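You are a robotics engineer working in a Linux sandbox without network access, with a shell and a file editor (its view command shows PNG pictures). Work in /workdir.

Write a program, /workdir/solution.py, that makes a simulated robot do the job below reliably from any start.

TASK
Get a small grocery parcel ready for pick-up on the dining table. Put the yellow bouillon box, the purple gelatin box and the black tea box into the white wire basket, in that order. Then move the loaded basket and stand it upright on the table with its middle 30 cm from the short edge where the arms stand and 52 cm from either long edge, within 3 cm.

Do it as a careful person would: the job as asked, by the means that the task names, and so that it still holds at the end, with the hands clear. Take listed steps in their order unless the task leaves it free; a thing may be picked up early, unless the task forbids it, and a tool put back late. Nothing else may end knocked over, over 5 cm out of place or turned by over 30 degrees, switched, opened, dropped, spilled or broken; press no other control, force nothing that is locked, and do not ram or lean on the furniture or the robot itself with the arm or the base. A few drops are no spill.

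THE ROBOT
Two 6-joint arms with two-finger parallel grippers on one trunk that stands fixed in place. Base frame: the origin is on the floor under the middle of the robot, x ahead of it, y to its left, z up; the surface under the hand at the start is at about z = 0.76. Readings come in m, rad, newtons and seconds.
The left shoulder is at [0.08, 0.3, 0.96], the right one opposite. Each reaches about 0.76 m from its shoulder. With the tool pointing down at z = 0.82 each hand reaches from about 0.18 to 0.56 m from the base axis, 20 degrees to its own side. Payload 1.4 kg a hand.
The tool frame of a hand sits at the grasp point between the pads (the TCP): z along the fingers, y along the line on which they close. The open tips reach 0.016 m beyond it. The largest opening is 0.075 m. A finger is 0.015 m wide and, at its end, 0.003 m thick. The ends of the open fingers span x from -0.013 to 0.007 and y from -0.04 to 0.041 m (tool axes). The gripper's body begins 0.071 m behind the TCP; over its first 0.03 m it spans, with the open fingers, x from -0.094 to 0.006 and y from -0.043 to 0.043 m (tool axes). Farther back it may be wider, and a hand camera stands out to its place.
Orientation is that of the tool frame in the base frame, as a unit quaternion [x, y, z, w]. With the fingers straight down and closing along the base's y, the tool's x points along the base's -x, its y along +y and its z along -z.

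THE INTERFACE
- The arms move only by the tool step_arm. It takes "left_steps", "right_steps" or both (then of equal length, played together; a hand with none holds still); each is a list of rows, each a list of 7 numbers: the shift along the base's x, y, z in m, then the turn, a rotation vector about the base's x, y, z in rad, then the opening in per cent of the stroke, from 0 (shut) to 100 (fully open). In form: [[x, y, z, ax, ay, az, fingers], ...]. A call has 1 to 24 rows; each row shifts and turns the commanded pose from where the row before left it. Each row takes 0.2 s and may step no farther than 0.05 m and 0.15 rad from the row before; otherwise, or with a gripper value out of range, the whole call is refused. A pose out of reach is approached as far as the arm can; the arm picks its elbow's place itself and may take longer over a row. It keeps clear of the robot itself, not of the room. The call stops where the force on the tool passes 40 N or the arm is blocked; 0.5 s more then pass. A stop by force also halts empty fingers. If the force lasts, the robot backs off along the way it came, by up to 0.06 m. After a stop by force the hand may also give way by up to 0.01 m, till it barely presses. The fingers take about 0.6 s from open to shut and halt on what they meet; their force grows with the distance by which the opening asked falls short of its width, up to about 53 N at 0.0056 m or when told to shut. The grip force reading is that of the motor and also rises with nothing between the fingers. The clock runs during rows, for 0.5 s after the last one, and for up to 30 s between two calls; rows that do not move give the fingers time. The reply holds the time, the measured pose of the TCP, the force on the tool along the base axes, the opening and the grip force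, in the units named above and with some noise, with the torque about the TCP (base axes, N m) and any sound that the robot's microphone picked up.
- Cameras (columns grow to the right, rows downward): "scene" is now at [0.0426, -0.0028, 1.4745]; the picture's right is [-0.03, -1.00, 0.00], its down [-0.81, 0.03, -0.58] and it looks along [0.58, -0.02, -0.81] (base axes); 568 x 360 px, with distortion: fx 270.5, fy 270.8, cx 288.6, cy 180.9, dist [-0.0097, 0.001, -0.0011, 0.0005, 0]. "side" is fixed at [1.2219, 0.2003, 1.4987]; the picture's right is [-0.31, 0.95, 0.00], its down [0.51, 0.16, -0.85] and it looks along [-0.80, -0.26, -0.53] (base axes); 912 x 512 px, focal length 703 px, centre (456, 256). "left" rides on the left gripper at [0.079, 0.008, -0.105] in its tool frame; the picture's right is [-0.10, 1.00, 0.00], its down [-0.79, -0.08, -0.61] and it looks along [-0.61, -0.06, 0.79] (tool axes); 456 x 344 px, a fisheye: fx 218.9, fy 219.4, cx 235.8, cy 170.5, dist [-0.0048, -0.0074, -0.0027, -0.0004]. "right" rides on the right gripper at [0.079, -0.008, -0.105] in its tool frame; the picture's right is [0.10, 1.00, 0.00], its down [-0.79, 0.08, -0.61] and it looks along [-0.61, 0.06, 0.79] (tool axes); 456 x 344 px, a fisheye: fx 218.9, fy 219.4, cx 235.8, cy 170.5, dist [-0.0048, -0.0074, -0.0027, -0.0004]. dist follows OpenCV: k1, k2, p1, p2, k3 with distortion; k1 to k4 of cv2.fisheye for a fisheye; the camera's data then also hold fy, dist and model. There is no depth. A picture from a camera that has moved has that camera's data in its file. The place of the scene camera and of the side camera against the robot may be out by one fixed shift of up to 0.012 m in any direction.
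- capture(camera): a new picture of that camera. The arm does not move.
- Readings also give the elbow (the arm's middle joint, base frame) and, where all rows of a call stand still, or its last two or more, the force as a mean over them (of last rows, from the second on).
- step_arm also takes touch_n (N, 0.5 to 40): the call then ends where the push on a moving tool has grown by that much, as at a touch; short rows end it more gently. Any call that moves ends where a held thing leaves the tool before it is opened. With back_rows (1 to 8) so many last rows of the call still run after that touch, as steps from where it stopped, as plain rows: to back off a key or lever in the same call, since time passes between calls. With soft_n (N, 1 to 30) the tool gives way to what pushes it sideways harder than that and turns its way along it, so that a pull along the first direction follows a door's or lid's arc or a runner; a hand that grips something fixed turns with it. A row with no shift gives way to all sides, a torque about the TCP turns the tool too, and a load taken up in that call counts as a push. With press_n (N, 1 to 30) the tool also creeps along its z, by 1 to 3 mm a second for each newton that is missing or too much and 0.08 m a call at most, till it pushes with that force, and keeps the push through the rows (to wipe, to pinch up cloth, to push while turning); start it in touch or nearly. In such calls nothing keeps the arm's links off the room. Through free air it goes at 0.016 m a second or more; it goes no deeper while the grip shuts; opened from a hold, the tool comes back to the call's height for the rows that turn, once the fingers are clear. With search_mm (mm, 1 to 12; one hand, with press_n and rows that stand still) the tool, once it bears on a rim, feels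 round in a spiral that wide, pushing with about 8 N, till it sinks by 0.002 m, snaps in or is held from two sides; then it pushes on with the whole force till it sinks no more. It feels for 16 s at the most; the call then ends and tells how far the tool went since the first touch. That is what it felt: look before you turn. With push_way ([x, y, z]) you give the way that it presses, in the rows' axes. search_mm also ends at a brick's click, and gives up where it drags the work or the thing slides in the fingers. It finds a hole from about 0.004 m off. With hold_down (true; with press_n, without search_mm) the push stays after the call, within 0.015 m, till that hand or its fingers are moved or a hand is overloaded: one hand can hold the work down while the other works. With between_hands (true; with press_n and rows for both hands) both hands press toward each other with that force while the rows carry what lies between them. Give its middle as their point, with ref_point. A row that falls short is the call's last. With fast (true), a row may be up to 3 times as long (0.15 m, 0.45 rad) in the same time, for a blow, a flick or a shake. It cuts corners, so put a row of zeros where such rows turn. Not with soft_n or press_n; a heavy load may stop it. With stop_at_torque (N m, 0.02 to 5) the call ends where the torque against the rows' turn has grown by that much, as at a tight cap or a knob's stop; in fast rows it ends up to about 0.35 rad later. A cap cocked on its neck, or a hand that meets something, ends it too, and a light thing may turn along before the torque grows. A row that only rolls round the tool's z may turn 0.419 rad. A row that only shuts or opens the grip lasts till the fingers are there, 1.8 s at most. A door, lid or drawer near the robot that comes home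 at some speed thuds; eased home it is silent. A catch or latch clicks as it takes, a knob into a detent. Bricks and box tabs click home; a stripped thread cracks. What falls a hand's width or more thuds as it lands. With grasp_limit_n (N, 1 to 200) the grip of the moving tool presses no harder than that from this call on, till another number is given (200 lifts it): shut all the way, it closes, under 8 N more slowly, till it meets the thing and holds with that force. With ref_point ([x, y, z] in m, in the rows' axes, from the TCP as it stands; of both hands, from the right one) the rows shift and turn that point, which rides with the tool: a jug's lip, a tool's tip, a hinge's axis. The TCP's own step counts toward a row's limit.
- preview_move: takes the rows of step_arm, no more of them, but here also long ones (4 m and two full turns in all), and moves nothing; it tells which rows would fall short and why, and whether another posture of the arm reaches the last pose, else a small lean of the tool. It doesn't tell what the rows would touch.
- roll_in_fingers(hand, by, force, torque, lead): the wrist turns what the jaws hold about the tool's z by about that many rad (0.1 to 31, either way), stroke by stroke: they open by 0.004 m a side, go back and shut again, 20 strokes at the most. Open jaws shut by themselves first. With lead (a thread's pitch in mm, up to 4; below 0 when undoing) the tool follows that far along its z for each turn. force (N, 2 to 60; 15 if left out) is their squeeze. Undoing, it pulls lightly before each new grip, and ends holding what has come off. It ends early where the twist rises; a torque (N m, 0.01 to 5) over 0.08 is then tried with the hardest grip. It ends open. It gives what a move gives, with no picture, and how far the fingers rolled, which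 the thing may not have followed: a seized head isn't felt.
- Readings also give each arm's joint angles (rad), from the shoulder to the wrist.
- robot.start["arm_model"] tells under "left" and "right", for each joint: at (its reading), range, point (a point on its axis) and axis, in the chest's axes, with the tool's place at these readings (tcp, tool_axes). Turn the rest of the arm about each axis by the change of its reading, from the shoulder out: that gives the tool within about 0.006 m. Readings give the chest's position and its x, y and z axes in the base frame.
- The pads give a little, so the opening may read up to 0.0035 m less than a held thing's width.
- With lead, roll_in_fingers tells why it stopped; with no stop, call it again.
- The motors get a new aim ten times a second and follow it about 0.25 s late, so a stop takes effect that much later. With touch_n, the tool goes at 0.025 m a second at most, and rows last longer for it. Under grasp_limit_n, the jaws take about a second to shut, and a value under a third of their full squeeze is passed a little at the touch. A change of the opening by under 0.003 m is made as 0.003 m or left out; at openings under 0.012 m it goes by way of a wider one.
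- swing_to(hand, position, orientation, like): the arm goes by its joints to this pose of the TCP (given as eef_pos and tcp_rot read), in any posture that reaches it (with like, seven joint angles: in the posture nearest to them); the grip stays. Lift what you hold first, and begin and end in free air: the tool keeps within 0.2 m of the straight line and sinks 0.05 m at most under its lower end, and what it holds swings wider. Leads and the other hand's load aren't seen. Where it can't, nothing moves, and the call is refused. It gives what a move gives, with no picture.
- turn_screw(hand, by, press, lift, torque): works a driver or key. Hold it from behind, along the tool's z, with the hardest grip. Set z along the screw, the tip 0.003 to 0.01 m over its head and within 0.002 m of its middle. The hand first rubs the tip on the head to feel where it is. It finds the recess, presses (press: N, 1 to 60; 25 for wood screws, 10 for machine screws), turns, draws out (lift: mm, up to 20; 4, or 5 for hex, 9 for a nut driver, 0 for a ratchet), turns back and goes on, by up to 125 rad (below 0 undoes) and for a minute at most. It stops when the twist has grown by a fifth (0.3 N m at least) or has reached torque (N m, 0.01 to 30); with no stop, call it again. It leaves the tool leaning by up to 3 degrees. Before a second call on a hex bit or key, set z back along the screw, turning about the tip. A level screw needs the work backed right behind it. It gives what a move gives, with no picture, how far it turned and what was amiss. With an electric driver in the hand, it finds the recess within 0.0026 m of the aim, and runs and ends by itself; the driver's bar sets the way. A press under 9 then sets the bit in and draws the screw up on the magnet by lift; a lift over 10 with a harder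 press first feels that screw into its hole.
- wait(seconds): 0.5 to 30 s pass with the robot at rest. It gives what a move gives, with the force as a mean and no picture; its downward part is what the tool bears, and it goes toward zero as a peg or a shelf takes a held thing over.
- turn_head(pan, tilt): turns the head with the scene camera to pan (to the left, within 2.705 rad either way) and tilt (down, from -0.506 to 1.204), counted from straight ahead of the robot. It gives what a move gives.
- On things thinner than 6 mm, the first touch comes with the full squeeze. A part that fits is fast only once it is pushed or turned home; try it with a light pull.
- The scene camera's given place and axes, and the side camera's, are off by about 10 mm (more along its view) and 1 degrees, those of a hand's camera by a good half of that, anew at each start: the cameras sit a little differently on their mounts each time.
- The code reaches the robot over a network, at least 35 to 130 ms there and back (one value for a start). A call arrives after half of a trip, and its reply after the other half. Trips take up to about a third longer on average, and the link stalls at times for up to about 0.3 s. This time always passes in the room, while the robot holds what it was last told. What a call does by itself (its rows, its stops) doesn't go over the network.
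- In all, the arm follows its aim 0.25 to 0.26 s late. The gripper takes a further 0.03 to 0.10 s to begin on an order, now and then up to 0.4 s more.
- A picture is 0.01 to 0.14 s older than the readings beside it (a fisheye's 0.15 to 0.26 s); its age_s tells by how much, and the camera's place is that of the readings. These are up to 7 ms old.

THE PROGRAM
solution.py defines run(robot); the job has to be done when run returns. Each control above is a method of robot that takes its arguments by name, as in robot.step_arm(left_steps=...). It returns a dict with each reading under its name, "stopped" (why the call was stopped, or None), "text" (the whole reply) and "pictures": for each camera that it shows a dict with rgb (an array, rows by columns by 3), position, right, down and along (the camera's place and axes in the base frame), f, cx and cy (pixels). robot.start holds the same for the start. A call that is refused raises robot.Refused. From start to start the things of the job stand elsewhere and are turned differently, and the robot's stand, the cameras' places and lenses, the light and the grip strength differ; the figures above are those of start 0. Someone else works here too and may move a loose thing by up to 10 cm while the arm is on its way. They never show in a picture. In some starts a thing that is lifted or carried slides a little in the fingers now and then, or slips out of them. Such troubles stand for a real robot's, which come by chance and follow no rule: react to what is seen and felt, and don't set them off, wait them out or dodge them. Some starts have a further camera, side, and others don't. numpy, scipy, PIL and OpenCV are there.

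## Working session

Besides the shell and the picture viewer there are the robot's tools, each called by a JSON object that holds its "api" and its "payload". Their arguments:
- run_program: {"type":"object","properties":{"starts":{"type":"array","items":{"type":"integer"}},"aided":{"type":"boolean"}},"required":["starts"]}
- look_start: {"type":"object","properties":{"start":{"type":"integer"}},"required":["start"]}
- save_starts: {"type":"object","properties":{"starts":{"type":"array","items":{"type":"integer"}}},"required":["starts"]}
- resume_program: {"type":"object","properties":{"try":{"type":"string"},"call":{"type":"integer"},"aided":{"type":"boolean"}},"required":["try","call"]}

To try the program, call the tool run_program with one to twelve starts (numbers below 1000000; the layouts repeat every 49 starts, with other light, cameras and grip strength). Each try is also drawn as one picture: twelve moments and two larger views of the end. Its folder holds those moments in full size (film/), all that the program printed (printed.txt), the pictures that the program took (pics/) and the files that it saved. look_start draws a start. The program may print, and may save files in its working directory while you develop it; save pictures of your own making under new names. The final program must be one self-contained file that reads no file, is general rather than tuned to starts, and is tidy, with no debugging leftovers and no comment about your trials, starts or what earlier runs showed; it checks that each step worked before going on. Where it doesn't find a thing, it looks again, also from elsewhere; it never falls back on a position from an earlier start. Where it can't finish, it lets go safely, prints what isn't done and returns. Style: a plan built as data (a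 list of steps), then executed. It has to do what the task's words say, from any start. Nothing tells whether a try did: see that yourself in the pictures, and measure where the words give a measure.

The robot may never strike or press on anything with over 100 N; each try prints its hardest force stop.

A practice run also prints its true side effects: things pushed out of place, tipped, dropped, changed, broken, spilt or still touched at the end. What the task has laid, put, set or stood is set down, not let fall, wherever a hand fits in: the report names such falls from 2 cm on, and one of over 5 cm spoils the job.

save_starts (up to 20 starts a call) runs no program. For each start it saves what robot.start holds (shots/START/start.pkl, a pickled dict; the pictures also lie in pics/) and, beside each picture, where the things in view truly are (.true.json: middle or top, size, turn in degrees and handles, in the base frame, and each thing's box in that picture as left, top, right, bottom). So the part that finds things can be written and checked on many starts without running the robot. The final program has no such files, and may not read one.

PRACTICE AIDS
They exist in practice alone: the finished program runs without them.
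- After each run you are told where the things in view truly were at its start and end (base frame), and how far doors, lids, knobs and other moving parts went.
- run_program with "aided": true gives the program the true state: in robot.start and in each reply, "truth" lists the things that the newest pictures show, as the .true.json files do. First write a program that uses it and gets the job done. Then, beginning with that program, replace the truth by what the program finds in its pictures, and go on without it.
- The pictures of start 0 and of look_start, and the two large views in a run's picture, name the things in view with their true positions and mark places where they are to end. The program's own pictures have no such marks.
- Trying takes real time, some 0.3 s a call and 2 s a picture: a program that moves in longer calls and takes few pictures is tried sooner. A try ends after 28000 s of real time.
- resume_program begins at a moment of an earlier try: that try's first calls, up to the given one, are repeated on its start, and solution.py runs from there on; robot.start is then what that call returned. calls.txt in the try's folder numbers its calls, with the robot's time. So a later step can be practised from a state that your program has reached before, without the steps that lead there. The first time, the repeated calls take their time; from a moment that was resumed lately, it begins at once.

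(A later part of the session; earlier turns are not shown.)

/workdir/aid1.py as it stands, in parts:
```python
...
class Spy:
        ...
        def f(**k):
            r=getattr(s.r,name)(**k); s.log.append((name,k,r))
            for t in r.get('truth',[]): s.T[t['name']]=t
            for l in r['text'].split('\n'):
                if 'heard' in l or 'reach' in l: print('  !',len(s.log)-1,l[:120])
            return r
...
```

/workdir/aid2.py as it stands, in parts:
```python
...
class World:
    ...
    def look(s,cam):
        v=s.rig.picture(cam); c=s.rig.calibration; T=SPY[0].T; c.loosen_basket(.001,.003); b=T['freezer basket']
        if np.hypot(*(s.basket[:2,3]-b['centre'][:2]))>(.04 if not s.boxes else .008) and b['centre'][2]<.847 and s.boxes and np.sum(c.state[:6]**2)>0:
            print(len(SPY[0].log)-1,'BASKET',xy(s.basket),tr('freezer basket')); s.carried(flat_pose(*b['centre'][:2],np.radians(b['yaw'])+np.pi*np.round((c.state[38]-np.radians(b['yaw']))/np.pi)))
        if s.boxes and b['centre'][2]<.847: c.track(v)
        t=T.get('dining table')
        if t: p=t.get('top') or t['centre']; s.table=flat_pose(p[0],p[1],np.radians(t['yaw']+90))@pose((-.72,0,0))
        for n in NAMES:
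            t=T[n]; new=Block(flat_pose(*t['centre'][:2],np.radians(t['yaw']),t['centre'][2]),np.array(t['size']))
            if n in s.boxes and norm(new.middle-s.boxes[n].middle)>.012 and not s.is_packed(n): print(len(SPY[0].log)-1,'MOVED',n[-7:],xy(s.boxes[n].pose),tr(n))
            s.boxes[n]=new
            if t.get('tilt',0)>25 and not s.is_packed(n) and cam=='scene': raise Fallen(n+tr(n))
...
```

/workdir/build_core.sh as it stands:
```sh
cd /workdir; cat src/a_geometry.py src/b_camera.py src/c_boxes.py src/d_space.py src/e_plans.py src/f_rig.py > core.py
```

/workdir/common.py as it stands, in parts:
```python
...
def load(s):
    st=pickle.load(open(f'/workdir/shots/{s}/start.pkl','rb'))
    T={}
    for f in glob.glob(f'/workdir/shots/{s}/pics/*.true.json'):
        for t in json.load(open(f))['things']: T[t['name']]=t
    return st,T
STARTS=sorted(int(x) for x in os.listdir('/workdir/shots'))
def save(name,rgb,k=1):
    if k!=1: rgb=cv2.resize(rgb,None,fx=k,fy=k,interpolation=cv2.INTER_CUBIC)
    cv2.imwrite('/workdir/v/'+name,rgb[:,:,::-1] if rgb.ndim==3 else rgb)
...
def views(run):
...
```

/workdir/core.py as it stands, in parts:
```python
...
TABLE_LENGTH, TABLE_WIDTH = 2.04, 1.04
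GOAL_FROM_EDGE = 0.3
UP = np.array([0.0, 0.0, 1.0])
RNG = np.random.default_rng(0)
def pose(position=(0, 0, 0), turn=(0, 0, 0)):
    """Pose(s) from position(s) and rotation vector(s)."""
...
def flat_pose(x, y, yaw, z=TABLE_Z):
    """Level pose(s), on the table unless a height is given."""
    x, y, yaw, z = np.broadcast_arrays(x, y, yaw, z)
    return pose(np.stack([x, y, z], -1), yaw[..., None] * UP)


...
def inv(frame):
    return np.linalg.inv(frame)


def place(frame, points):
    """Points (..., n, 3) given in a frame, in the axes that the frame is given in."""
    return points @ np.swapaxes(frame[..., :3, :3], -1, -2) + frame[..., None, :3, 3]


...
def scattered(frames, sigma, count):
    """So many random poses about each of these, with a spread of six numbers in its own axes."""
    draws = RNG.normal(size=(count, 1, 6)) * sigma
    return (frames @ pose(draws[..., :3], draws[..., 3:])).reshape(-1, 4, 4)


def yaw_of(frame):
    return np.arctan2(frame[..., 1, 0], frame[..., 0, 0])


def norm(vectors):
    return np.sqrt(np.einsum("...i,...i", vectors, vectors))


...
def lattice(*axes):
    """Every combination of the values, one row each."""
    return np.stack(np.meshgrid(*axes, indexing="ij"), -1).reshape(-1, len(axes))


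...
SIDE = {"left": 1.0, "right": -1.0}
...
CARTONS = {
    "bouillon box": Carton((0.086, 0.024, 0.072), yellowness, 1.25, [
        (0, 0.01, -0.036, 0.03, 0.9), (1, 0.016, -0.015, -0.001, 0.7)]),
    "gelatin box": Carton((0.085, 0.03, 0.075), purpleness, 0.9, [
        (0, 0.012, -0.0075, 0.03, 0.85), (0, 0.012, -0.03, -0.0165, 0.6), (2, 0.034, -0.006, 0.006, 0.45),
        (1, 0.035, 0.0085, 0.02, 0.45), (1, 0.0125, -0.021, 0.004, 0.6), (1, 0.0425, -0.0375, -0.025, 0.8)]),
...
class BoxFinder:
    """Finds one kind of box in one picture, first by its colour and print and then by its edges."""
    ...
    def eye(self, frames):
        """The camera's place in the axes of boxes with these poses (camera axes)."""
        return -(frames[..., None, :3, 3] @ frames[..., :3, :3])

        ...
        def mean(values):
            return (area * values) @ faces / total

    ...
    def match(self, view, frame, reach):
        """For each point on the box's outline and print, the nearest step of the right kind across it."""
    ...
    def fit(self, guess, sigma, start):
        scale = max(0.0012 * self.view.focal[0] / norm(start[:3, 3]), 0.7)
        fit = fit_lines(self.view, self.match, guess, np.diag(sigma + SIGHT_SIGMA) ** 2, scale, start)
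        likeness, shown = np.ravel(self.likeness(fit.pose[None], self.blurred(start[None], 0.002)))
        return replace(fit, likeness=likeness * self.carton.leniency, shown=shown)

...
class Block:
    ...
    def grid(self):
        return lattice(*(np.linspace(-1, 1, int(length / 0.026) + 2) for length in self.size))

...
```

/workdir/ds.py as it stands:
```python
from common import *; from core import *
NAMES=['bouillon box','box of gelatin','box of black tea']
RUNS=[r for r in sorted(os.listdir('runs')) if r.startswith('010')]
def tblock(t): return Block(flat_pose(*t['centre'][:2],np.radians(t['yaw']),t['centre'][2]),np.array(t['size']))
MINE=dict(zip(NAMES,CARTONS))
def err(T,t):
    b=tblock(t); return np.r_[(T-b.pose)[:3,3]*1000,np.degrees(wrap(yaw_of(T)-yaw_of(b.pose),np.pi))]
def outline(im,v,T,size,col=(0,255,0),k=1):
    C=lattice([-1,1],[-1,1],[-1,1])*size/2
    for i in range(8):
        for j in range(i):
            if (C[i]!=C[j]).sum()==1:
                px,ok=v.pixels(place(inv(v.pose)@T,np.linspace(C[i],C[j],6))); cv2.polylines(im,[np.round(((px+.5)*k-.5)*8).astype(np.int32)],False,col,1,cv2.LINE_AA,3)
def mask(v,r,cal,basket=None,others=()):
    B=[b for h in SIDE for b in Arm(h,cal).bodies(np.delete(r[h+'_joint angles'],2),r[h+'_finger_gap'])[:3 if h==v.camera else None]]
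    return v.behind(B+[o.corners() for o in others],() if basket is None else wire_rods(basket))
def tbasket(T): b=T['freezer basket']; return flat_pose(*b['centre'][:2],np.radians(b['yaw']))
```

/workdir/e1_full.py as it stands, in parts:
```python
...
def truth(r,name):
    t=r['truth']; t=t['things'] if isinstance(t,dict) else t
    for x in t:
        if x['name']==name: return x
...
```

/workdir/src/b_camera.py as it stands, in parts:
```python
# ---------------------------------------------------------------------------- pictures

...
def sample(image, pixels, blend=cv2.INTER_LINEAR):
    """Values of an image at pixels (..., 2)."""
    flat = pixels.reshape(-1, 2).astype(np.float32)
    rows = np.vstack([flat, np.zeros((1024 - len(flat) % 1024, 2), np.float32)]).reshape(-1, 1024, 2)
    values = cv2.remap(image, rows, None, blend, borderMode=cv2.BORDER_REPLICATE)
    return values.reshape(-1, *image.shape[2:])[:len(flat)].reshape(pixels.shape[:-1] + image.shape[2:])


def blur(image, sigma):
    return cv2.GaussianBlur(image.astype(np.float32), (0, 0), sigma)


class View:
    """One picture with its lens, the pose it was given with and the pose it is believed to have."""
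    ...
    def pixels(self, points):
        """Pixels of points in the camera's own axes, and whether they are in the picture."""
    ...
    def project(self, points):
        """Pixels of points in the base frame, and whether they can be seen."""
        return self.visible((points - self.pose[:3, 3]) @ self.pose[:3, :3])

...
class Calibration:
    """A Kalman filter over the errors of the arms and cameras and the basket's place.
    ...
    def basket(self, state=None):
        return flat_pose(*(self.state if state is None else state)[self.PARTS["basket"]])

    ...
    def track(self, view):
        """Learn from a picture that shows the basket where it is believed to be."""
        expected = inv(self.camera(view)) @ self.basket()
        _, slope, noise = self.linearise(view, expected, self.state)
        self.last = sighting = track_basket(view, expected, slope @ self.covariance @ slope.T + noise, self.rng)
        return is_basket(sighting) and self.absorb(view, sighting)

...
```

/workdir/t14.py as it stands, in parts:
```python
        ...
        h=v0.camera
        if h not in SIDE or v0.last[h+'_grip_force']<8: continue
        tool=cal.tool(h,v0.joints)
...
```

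```bash
cd /workdir; cat > t15.py <<'E'
from ds import *
ims=[]
for run in RUNS:
    cal,vs,log=views(run)
    for v0 in vs:
        h=v0.camera
        if h not in SIDE or v0.last[h+'_grip_force']<8: continue
        tool=cal.tool(h,v0.joints)
        for n in NAMES[:2]:
            t=v0.truth.get(n)
            if not t or t['centre'][2]<.82 or t.get('tilt',0)>3 or norm(np.array(t['centre'])-tool[:3,3])>.06: continue
            b=tblock(t); f=BoxFinder(mask(v0,v0.last,cal),CARTONS[MINE[n]]).track(b.pose,np.array([.006,.002,.006,.01,.05,.01])); T=v0.pose@f.pose
            if abs((T-b.pose)[2,3])>.008 or n==NAMES[0] and len(ims)<5:
                im=cv2.resize(v0.rgb.astype(np.uint8),None,fx=2,fy=2,interpolation=cv2.INTER_CUBIC); outline(im,v0,b.pose,b.size,(0,255,255),2); outline(im,v0,T,CARTONS[MINE[n]].size,(255,0,0),2); im=im[:560,320:600].copy()
                cv2.putText(im,f"{run[9:]}:{v0.i} dz{1000*(T-b.pose)[2,3]:.0f} l{f.likeness:.2f} s{f.share:.2f}",(5,15),0,.5,(255,255,0),1); ims.append(im)
save('a.png',grid(ims[:12],6))
E
python3 t15.py
```

```text
(no output)
```

View /workdir/v/a.png

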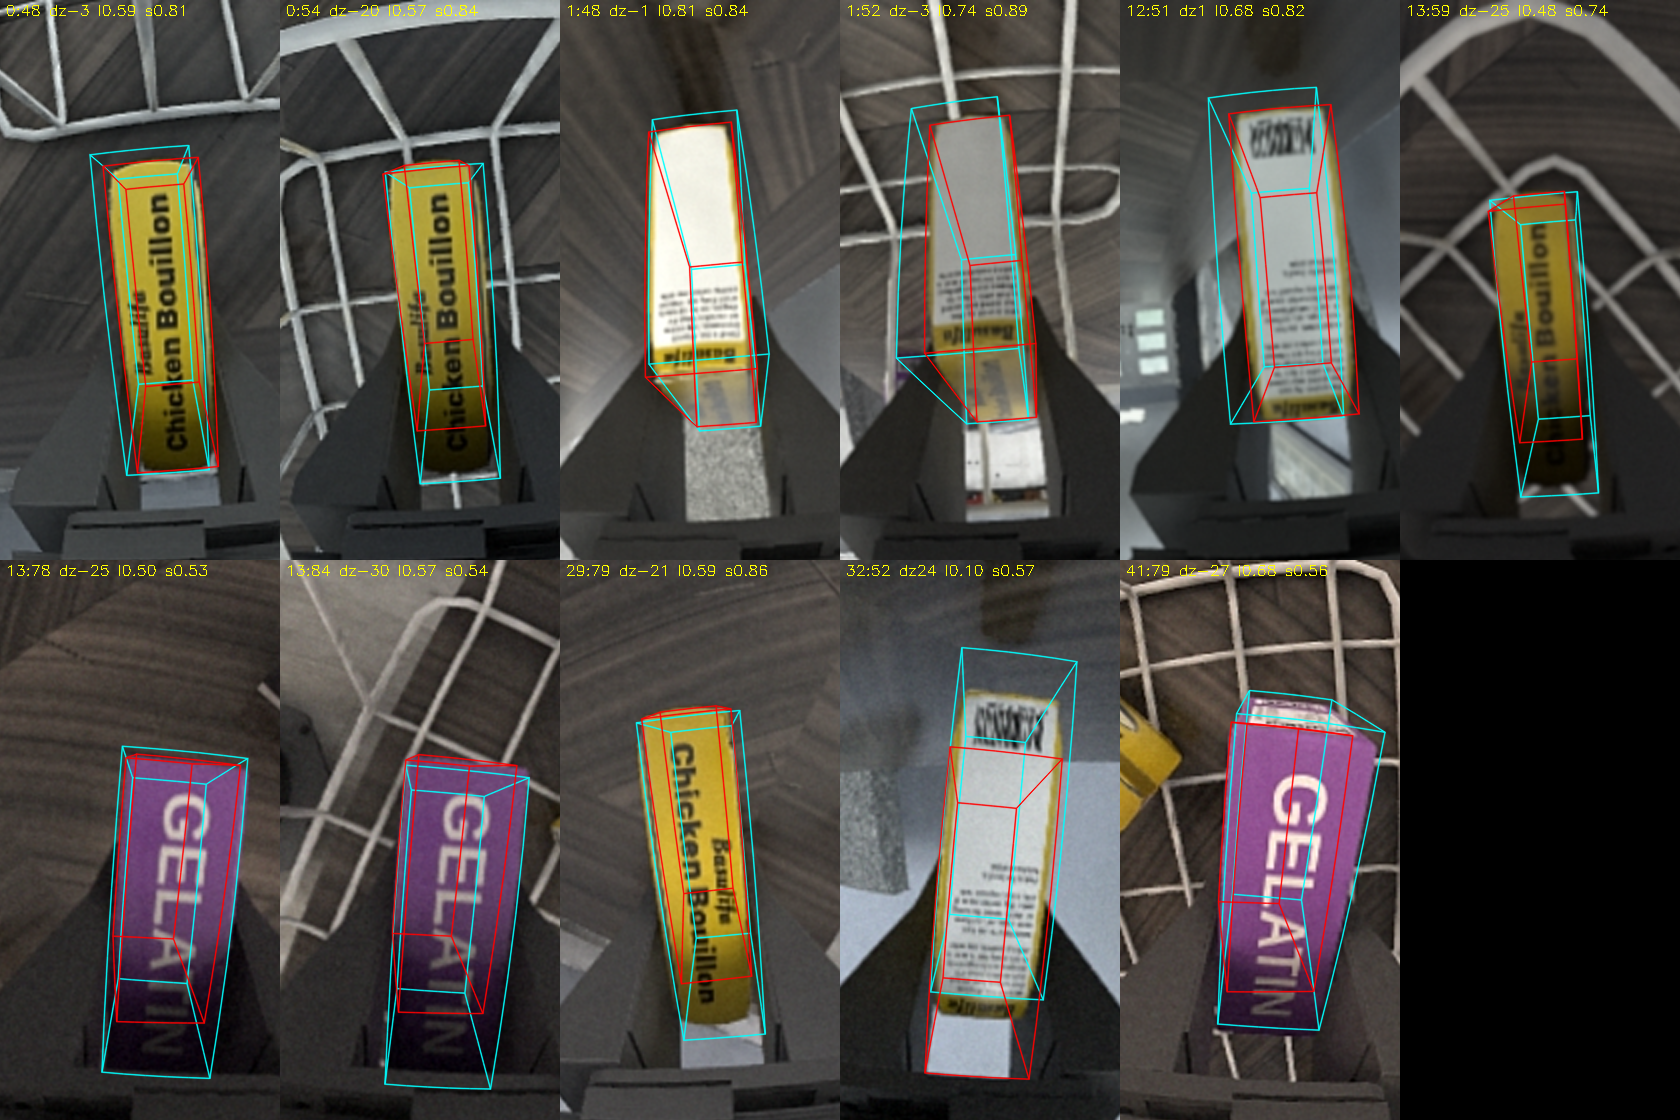

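```bash
cd /workdir; cat > t16.py <<'E'
from ds import *
X=np.array([pickle.load(open(f'runs/{r}/log.pkl','rb'))[1] for r in RUNS])
A=np.vstack([X[:,:15],X[:,15:30]]); k=np.r_[[57.3]*6,[1000]*6,[57.3]*3]
print((A*k).mean(0).round(1)); print((A*k).std(0).round(1)); k=np.r_[[1000]*3,[57.3]*3]; print((X[:,30:36]*k).mean(0).round(1),(X[:,30:36]*k).std(0).round(1))
print((A[:,11]*1000).round())
E
python3 t16.py
```

```text
[-0.2  0.2 -0.1  0.5 -0.2 -0.5 -0.6  0.  -1.4 -0.5 -0.5 -3.3 -0.3  0.1  0. ]
[0.4 0.2 0.4 2.5 1.4 3.1 1.2 1.1 1.  3.6 2.7 5.6 0.3 0.3 0.1]
[ 1.9 -1.  -3.5 -0.1 -0.3 -0. ] [6.2 6.7 9.5 0.7 0.6 0.3]
[ -8.  -3.  -3.  -5.  -4. -12.   2.  -2.  -2. -12.  13.  -1.   7.  -6.  -7.   3.  -4.  -3. -10.   1.  -2.  -7.  -3.  -9.]
```

```bash
cd /workdir; cat > t17.py <<'E'
from ds import *
R=sum((pickle.load(open(f'/tmp/r{i}.pkl','rb')) for i in (0,1)),[])
R=[r for r in R if not r['false'] and r['cam']!='scene' and r['q']>.3 and r['d']<.33 and r['shown']>.6 and norm(r['e'][:3])<14]
C={}; acc={}; dep={}
for r in R:
    if r['run'] not in C: C={r['run']:views(r['run'])}
    cal,vs,log=C[r['run']]; v=[v for v in vs if v.i==r['i']][0]; v=mask(v,v.last,cal,tbasket(v.truth)); c=CARTONS[MINE[r['n']]]; F=BoxFinder(v,c); g=inv(v.pose)@r['T']
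    f=F.fit(g,np.array([.02,.02,.02,.02,.02,.05]),g); g=f.pose; b=tblock(v.truth[r['n']]); dep.setdefault(r['n'],[]).append((r['d'],norm(g[:3,3])-r['d']))
    sc=F.match(v,g,round(.003*219/r['d'])+1); o=((v.pixels(place(g,sc.points+1e-3*c.outs))[0]-sc.pixels)*sc.across).sum(1); off=((sc.targets-sc.pixels)*sc.across).sum(1)/o
    for k in np.flatnonzero(sc.found&(abs(o)>.5)):
        ax=abs(c.outs[k]).argmax(); key=(r['n'][-7:],int(c.edge_faces[k].argmax()),int(c.printed[k]),int(ax),round(float(c.edges[k,ax]*1000 if ax==2 else abs(c.edges[k,ax])*1000),1)); acc.setdefault(key,[]).append(off[k])
for k in sorted(acc):
    if len(acc[k])>25: print(k,len(acc[k]),np.percentile(acc[k],[25,50,75]).round(1))
for n,d in dep.items(): d=np.array(d); print(n,len(d),[round(1000*np.median(d[(d[:,0]>a)&(d[:,0]<b),1]),1) for a,b in ((0,.19),(.19,.27),(.27,.4))])
E
python3 t17.py 2>&1 | grep -v Warn
```

```text
('ack tea', 0, 0, 1, 32.5) 813 [-0.6 -0.3 -0. ]
('ack tea', 0, 0, 2, -37.5) 165 [-5.4 -0.2  1. ]
('ack tea', 0, 0, 2, 37.5) 130 [-0.2 -0.1  0. ]
('ack tea', 0, 1, 1, 26.0) 929 [-0.1  0.2  0.5]
('ack tea', 0, 1, 2, -30.0) 215 [0.6 1.  1.5]
('ack tea', 0, 1, 2, -16.5) 290 [0.2 0.6 1.2]
('ack tea', 0, 1, 2, -7.5) 352 [0.2 0.5 0.9]
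('ack tea', 0, 1, 2, 30.0) 440 [0.  0.2 0.4]
('ack tea', 1, 0, 0, 60.0) 282 [-0.4 -0.   0.3]
('ack tea', 1, 0, 2, -37.5) 316 [-0.3 -0.1  0.1]
('ack tea', 1, 0, 2, 37.5) 158 [-0.3 -0.1  0.2]
('ack tea', 1, 1, 0, 12.5) 231 [0.1 1.4 2.3]
('ack tea', 1, 1, 0, 50.0) 89 [0.1 0.9 1.8]
('ack tea', 1, 1, 2, -25.0) 325 [-1.1 -0.2  0.7]
('ack tea', 1, 1, 2, -21.0) 75 [0.1 1.2 2.1]
('ack tea', 1, 1, 2, 4.0) 88 [-1.7 -0.1  0.6]
('ack tea', 1, 1, 2, 8.5) 370 [-0.1  0.5  1. ]
('ack tea', 1, 1, 2, 20.0) 373 [0.7 1.1 1.5]
('ack tea', 2, 0, 0, 60.0) 121 [-0.8 -0.1  1.2]
('ack tea', 2, 0, 1, 32.5) 860 [-0.5 -0.1  0.3]
('ack tea', 2, 1, 0, 49.0) 100 [-1.4 -0.   1.2]
('ack tea', 2, 1, 1, 6.0) 1217 [-0.   0.3  0.7]
('gelatin', 0, 0, 1, 15.0) 591 [-0.   0.2  0.4]
('gelatin', 0, 0, 2, -37.5) 34 [-0.2  0.1  0.5]
('gelatin', 0, 1, 1, 12.0) 477 [-0.2 -0.   0.2]
('gelatin', 0, 1, 2, -30.0) 36 [0.1 0.3 0.4]
('gelatin', 0, 1, 2, -16.5) 50 [0.1 0.7 1.3]
('gelatin', 0, 1, 2, -7.5) 65 [-0.1 -0.   0.2]
('gelatin', 0, 1, 2, 30.0) 92 [0.  0.1 0.2]
('gelatin', 1, 0, 0, 42.5) 115 [-0.   0.2  0.3]
('gelatin', 1, 1, 0, 12.5) 70 [-0.1  1.2  1.8]
('gelatin', 1, 1, 0, 35.0) 34 [0.3 1.  1.8]
('gelatin', 1, 1, 2, 20.0) 32 [1.1 1.5 1.9]
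('gelatin', 2, 0, 0, 42.5) 191 [-0.6 -0.2  0. ]
('gelatin', 2, 0, 1, 15.0) 1001 [-0.2  0.1  0.5]
('gelatin', 2, 1, 0, 34.0) 123 [-0.8 -0.3  0.1]
('gelatin', 2, 1, 1, 6.0) 828 [-0.7 -0.2  0.1]
('lon box', 0, 0, 1, 12.0) 531 [-0.4 -0.1  0.1]
('lon box', 0, 0, 2, -36.0) 27 [-0.8 -0.2 -0. ]
('lon box', 0, 1, 1, 10.0) 546 [0.1 0.3 0.8]
('lon box', 0, 1, 2, 30.0) 80 [0.  0.2 0.5]
('lon box', 1, 0, 0, 43.0) 237 [-0.7  0.1  0.4]
('lon box', 1, 1, 0, 16.0) 67 [1.  2.  2.7]
('lon box', 2, 0, 0, 43.0) 260 [-0.7 -0.1  0.3]
('lon box', 2, 0, 1, 12.0) 1103 [-0.4 -0.   0.2]
bouillon box 52 [np.float64(3.3), np.float64(-0.2), np.float64(0.7)]
box of gelatin 43 [np.float64(0.1), np.float64(-2.2), np.float64(-5.6)]
box of black tea 71 [np.float64(2.5), np.float64(1.1), np.float64(2.1)]
```

```bash
cd /workdir; cat > t18.py <<'E'
from ds import *
import matplotlib; matplotlib.use('Agg')
E
cat > t18.py <<'E'
from ds import *
tex,SV=pickle.load(open('tex.pkl','rb')); rows={0:[],1:[],2:[]}
def ttable(t): p=t.get('top') or t['centre']; return flat_pose(p[0],p[1],np.radians(t['yaw']+90))@pose((-.72,0,0))
for s,cam,P in SV:
    st,T=load(s); v=View(cam,st['pictures'][cam]); v.pose=P; v=mask(v,st,Calibration(),tbasket(T),[tblock(T[n]) for n in NAMES]); tb=ttable(T['dining table']); eye=place(inv(tb),P[None,:3,3])[0]
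    o=np.arange(-.06,.06,.0005)
    for k,(pts,tan) in enumerate(((lattice(-.3-o,np.arange(-.45,.45,.01),[0]),(-.3-eye[0])/eye[2]),(lattice(.52+o,np.arange(-.25,.3,.01),[0])[:,[1,0,2]],(eye[1]-.52)/eye[2]),(lattice(-.52-o,np.arange(-.25,.3,.01),[0])[:,[1,0,2]],(-eye[1]-.52)/eye[2]))):
        px,ok=v.project(place(tb,pts)); im=sample(v.rgb,px).reshape(len(o),-1,3); ok=ok.reshape(len(o),-1).all(0)
        if ok.sum()>15: p=np.median(im[:,ok],1); rows[k].append((tan,p*70/p[:60].mean()))
ims=[]
for k in rows:
    L=sorted(rows[k],key=lambda a:a[0]); im=np.clip(np.repeat([l[1] for l in L],10,0),0,255).astype(np.uint8); im=cv2.resize(im,None,fx=2,fy=1); im[::4,240]=[255,0,0]; im[::8,200]=im[::8,280]=[0,255,0]
    for j,l in enumerate(L): cv2.putText(im,f'{l[0]:.2f}',(0,10*j+9),0,.33,(255,255,0),1)
    ims.append(im)
save('a.png',grid(ims,3))
E
python3 t18.py; cat >> ds.py <<'E'
def ttable(t): p=t.get('top') or t['centre']; return flat_pose(p[0],p[1],np.radians(t['yaw']+90))@pose((-.72,0,0))
E
```

```text
Traceback (most recent call last):
  File "/workdir/t18.py", line 5, in <module>
    st,T=load(s); v=View(cam,st['pictures'][cam]); v.pose=P; v=mask(v,st,Calibration(),tbasket(T),[tblock(T[n]) for n in NAMES]); tb=ttable(T['dining table']); eye=place(inv(tb),P[None,:3,3])[0]
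                                                                                                                                            ~^^^^^^^^^^^^^^^^
KeyError: 'dining table'
```

View /workdir/v/a.png

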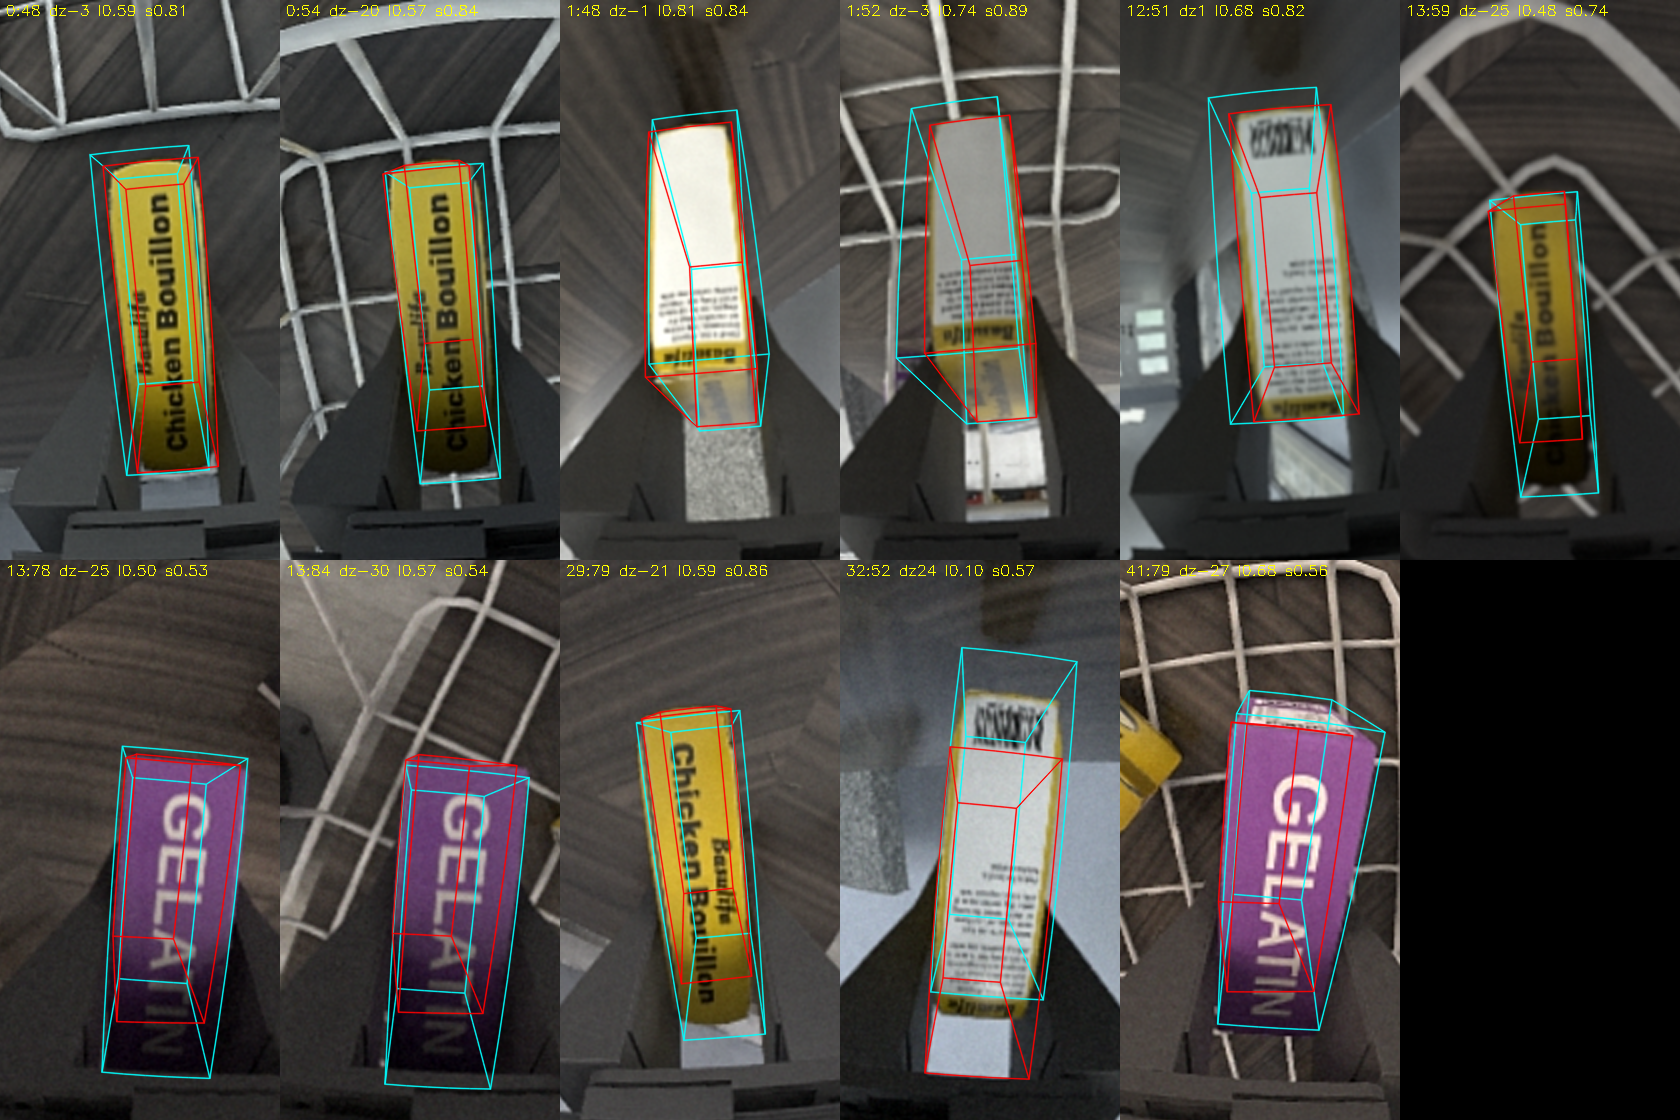

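```bash
cd /workdir; sed -i "s/^    st,T=load(s); v=View/    st,T=load(s)\n    if 'dining table' not in T or any(n not in T for n in NAMES): continue\n    v=View/" t18.py; python3 t18.py
```

```text
(no output)
```

View /workdir/v/a.png

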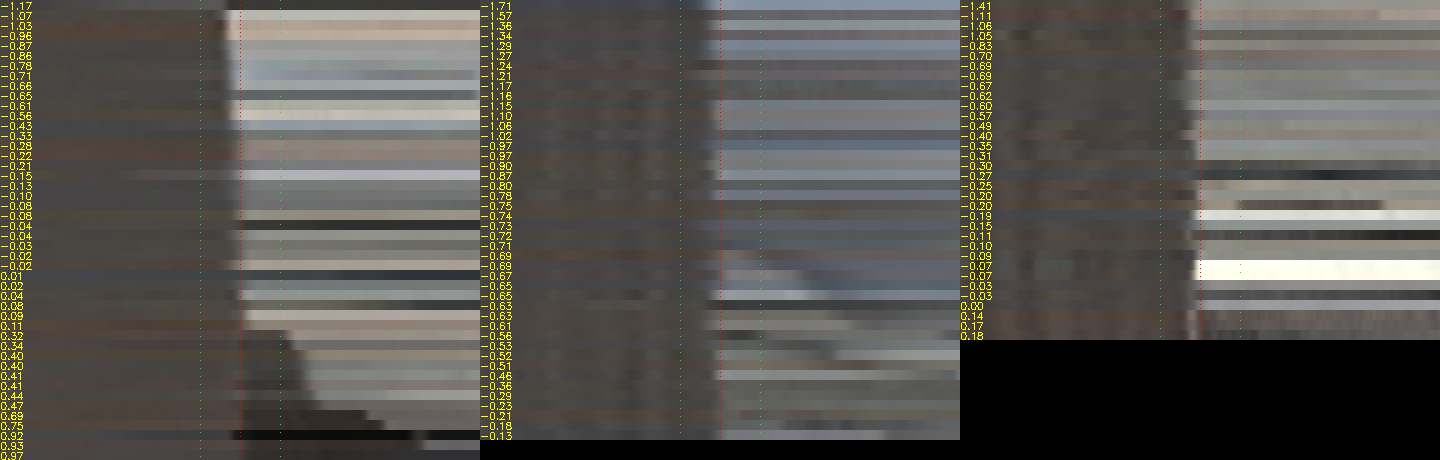

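```bash
cd /workdir; cat > src/c_table.py <<'E'
# ---------------------------------------------------------------------------- the table in a picture

# Table frame: origin at the pick-up place, x along the length, away from the arms.
TABLE_THICKNESS = 0.045
RIM_POINTS = np.vstack([lattice([-GOAL_FROM_EDGE], np.linspace(-0.5, 0.5, 40), [0]),
                        lattice(np.linspace(-0.28, 0.4, 20), [-TABLE_WIDTH / 2, TABLE_WIDTH / 2], [0])])
RIM_OUTS = np.array([(-1, 0, 0)] * 40 + [(0, -1, 0), (0, 1, 0)] * 20)


def rim_steps(view, tables, reach):
    """How clearly the picture gets lighter outward at each rim point of tables at these poses (0 to 1)."""
    light = blur(np.log(view.rgb[..., 2] + 10), 0.8)
    eye = place(inv(tables), view.pose[None, :3, 3])
    side_shows = ((eye - RIM_POINTS) * RIM_OUTS).sum(-1, keepdims=True) > 0
    outline = RIM_POINTS - side_shows * TABLE_THICKNESS * UP
    (inner, inner_seen), (outer, outer_seen) = (view.project(place(tables, outline + way * reach * RIM_OUTS))
                                                for way in (-1, 1))
    return np.clip((sample(light, outer) - sample(light, inner)) / 0.5, -1, 1) * (inner_seen & outer_seen)


def find_table(views, basket):
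    """The pose of the table that the basket stands on, or None if its edges are not clear."""
    x, y, yaw = RNG.uniform([-0.3, -0.45, -1.2], [0.25, 0.45, 1.2], (12000, 3)).T
    tables = flat_pose(*basket[:2, 3], yaw) @ flat_pose(x, y, 0, 0)
    for reach, used, kept in ((0.035, views[:1], 60), (0.02, views, 20), (0.01, views, 10), (0.005, views, 10)):
        steps = sum(rim_steps(view, tables, reach) for view in used)
        best = np.argsort(-steps.sum(1))[:kept]
        table, steps = tables[best[0]], steps[best[0]]
        tables = scattered(tables[best], 0.45 * reach * np.array([1, 1, 0, 0, 0, 2]), 900 // kept)
    clear = steps > 0.6
    return table if clear[:40].sum() >= 14 and clear[40:].sum() >= 8 else None

E
sed -i 's/c_boxes.py/c_boxes.py src\/c_table.py/' build_core.sh; sh build_core.sh
cat > t19.py <<'E'
from ds import *; import time,sys
tex,SV=pickle.load(open('tex.pkl','rb')); P={(s,c):p for s,c,p in SV}; TT={}
def show(tag,V,T):
    t0=time.time(); t=find_table(V,tbasket(T)); g=ttable(T['dining table']) if 'dining table' in T else None
    print(tag,None if t is None else xy(t) if g is None else np.r_[(t-g)[:2,3]*1000,np.degrees(yaw_of(t)-yaw_of(g))].round().astype(int),end='; ',flush=True)
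xy=lambda T:f'({T[0,3]:.3f},{T[1,3]:.3f},{np.degrees(yaw_of(T)):.0f})'
if sys.argv[1]=='0':
  for s in STARTS:
    st,T=load(s); v=View('scene',st['pictures']['scene']); v.pose=P.get((s,'scene'),v.given); show(s,[mask(v,st,Calibration(),tbasket(T))],T)
else:
  for run in RUNS:
    cal,vs,log=views(run); T={t['name']:t for t in log[0][2]['truth']}; t0=time.time(); show(run[9:],[mask(v,v.last,cal,tbasket(T)) for v in vs[1:16]],T); print(round(time.time()-t0),end='s ')
E
(OMP_NUM_THREADS=1 timeout 550 python3 t19.py 0 >/tmp/o1 & OMP_NUM_THREADS=1 timeout 550 python3 t19.py 1; wait); echo; cat /tmp/o1 | sed 's/  */ /g'
```

```text
0 [ 1 -2  0]; 1s 1 [ 4 -6  0]; 1s 12 [-2  0  0]; 1s 13 [ 1 -7  0]; 1s 29 (0.693,-0.023,-0); 1s 32 (0.642,-0.071,0); 1s 4 [ 2 -4  0]; 1s 41 (0.691,-0.019,-0); 1s 48 [ 4 -3  0]; 1s 6 [ 0 -4  0]; 1s 7 (0.693,-0.065,-0); 1s 9 (0.643,-0.024,0); 1s 
0 None; 1 None; 2 None; 3 None; 4 [ 3 -1 0]; 5 None; 6 [ 2 -3 0]; 7 (0.695,0.023,-0); 8 [4 1 0]; 9 (0.644,0.043,-0); 10 None; 11 [ 2 -1 0]; 12 None; 13 None; 14 (0.125,-0.051,-0); 15 [1 1 0]; 16 None; 17 None; 18 [ 1 -1 0]; 19 None; 20 (0.594,0.031,0); 21 (0.695,0.030,-0); 22 (0.645,-0.072,-0); 23 (0.692,-0.020,-0); 24 (0.643,-0.019,-0); 25 None; 26 None; 27 (0.640,-0.019,-0); 28 None; 29 (0.695,0.076,0); 30 None; 31 (0.642,-0.009,0); 32 (0.639,-0.072,-0); 33 [ 3 -1 0]; 34 [1 1 0]; 35 (0.640,-0.023,-0); 36 (0.589,-0.023,-1); 37 None; 39 None; 40 (0.640,-0.065,-0); 41 None; 42 [ 0 135 0]; 43 None; 45 [-517 146 0]; 46 None; 47 [2 1 0]; 48 [ 0 -2 0]; 61 None; 110 None; 
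```

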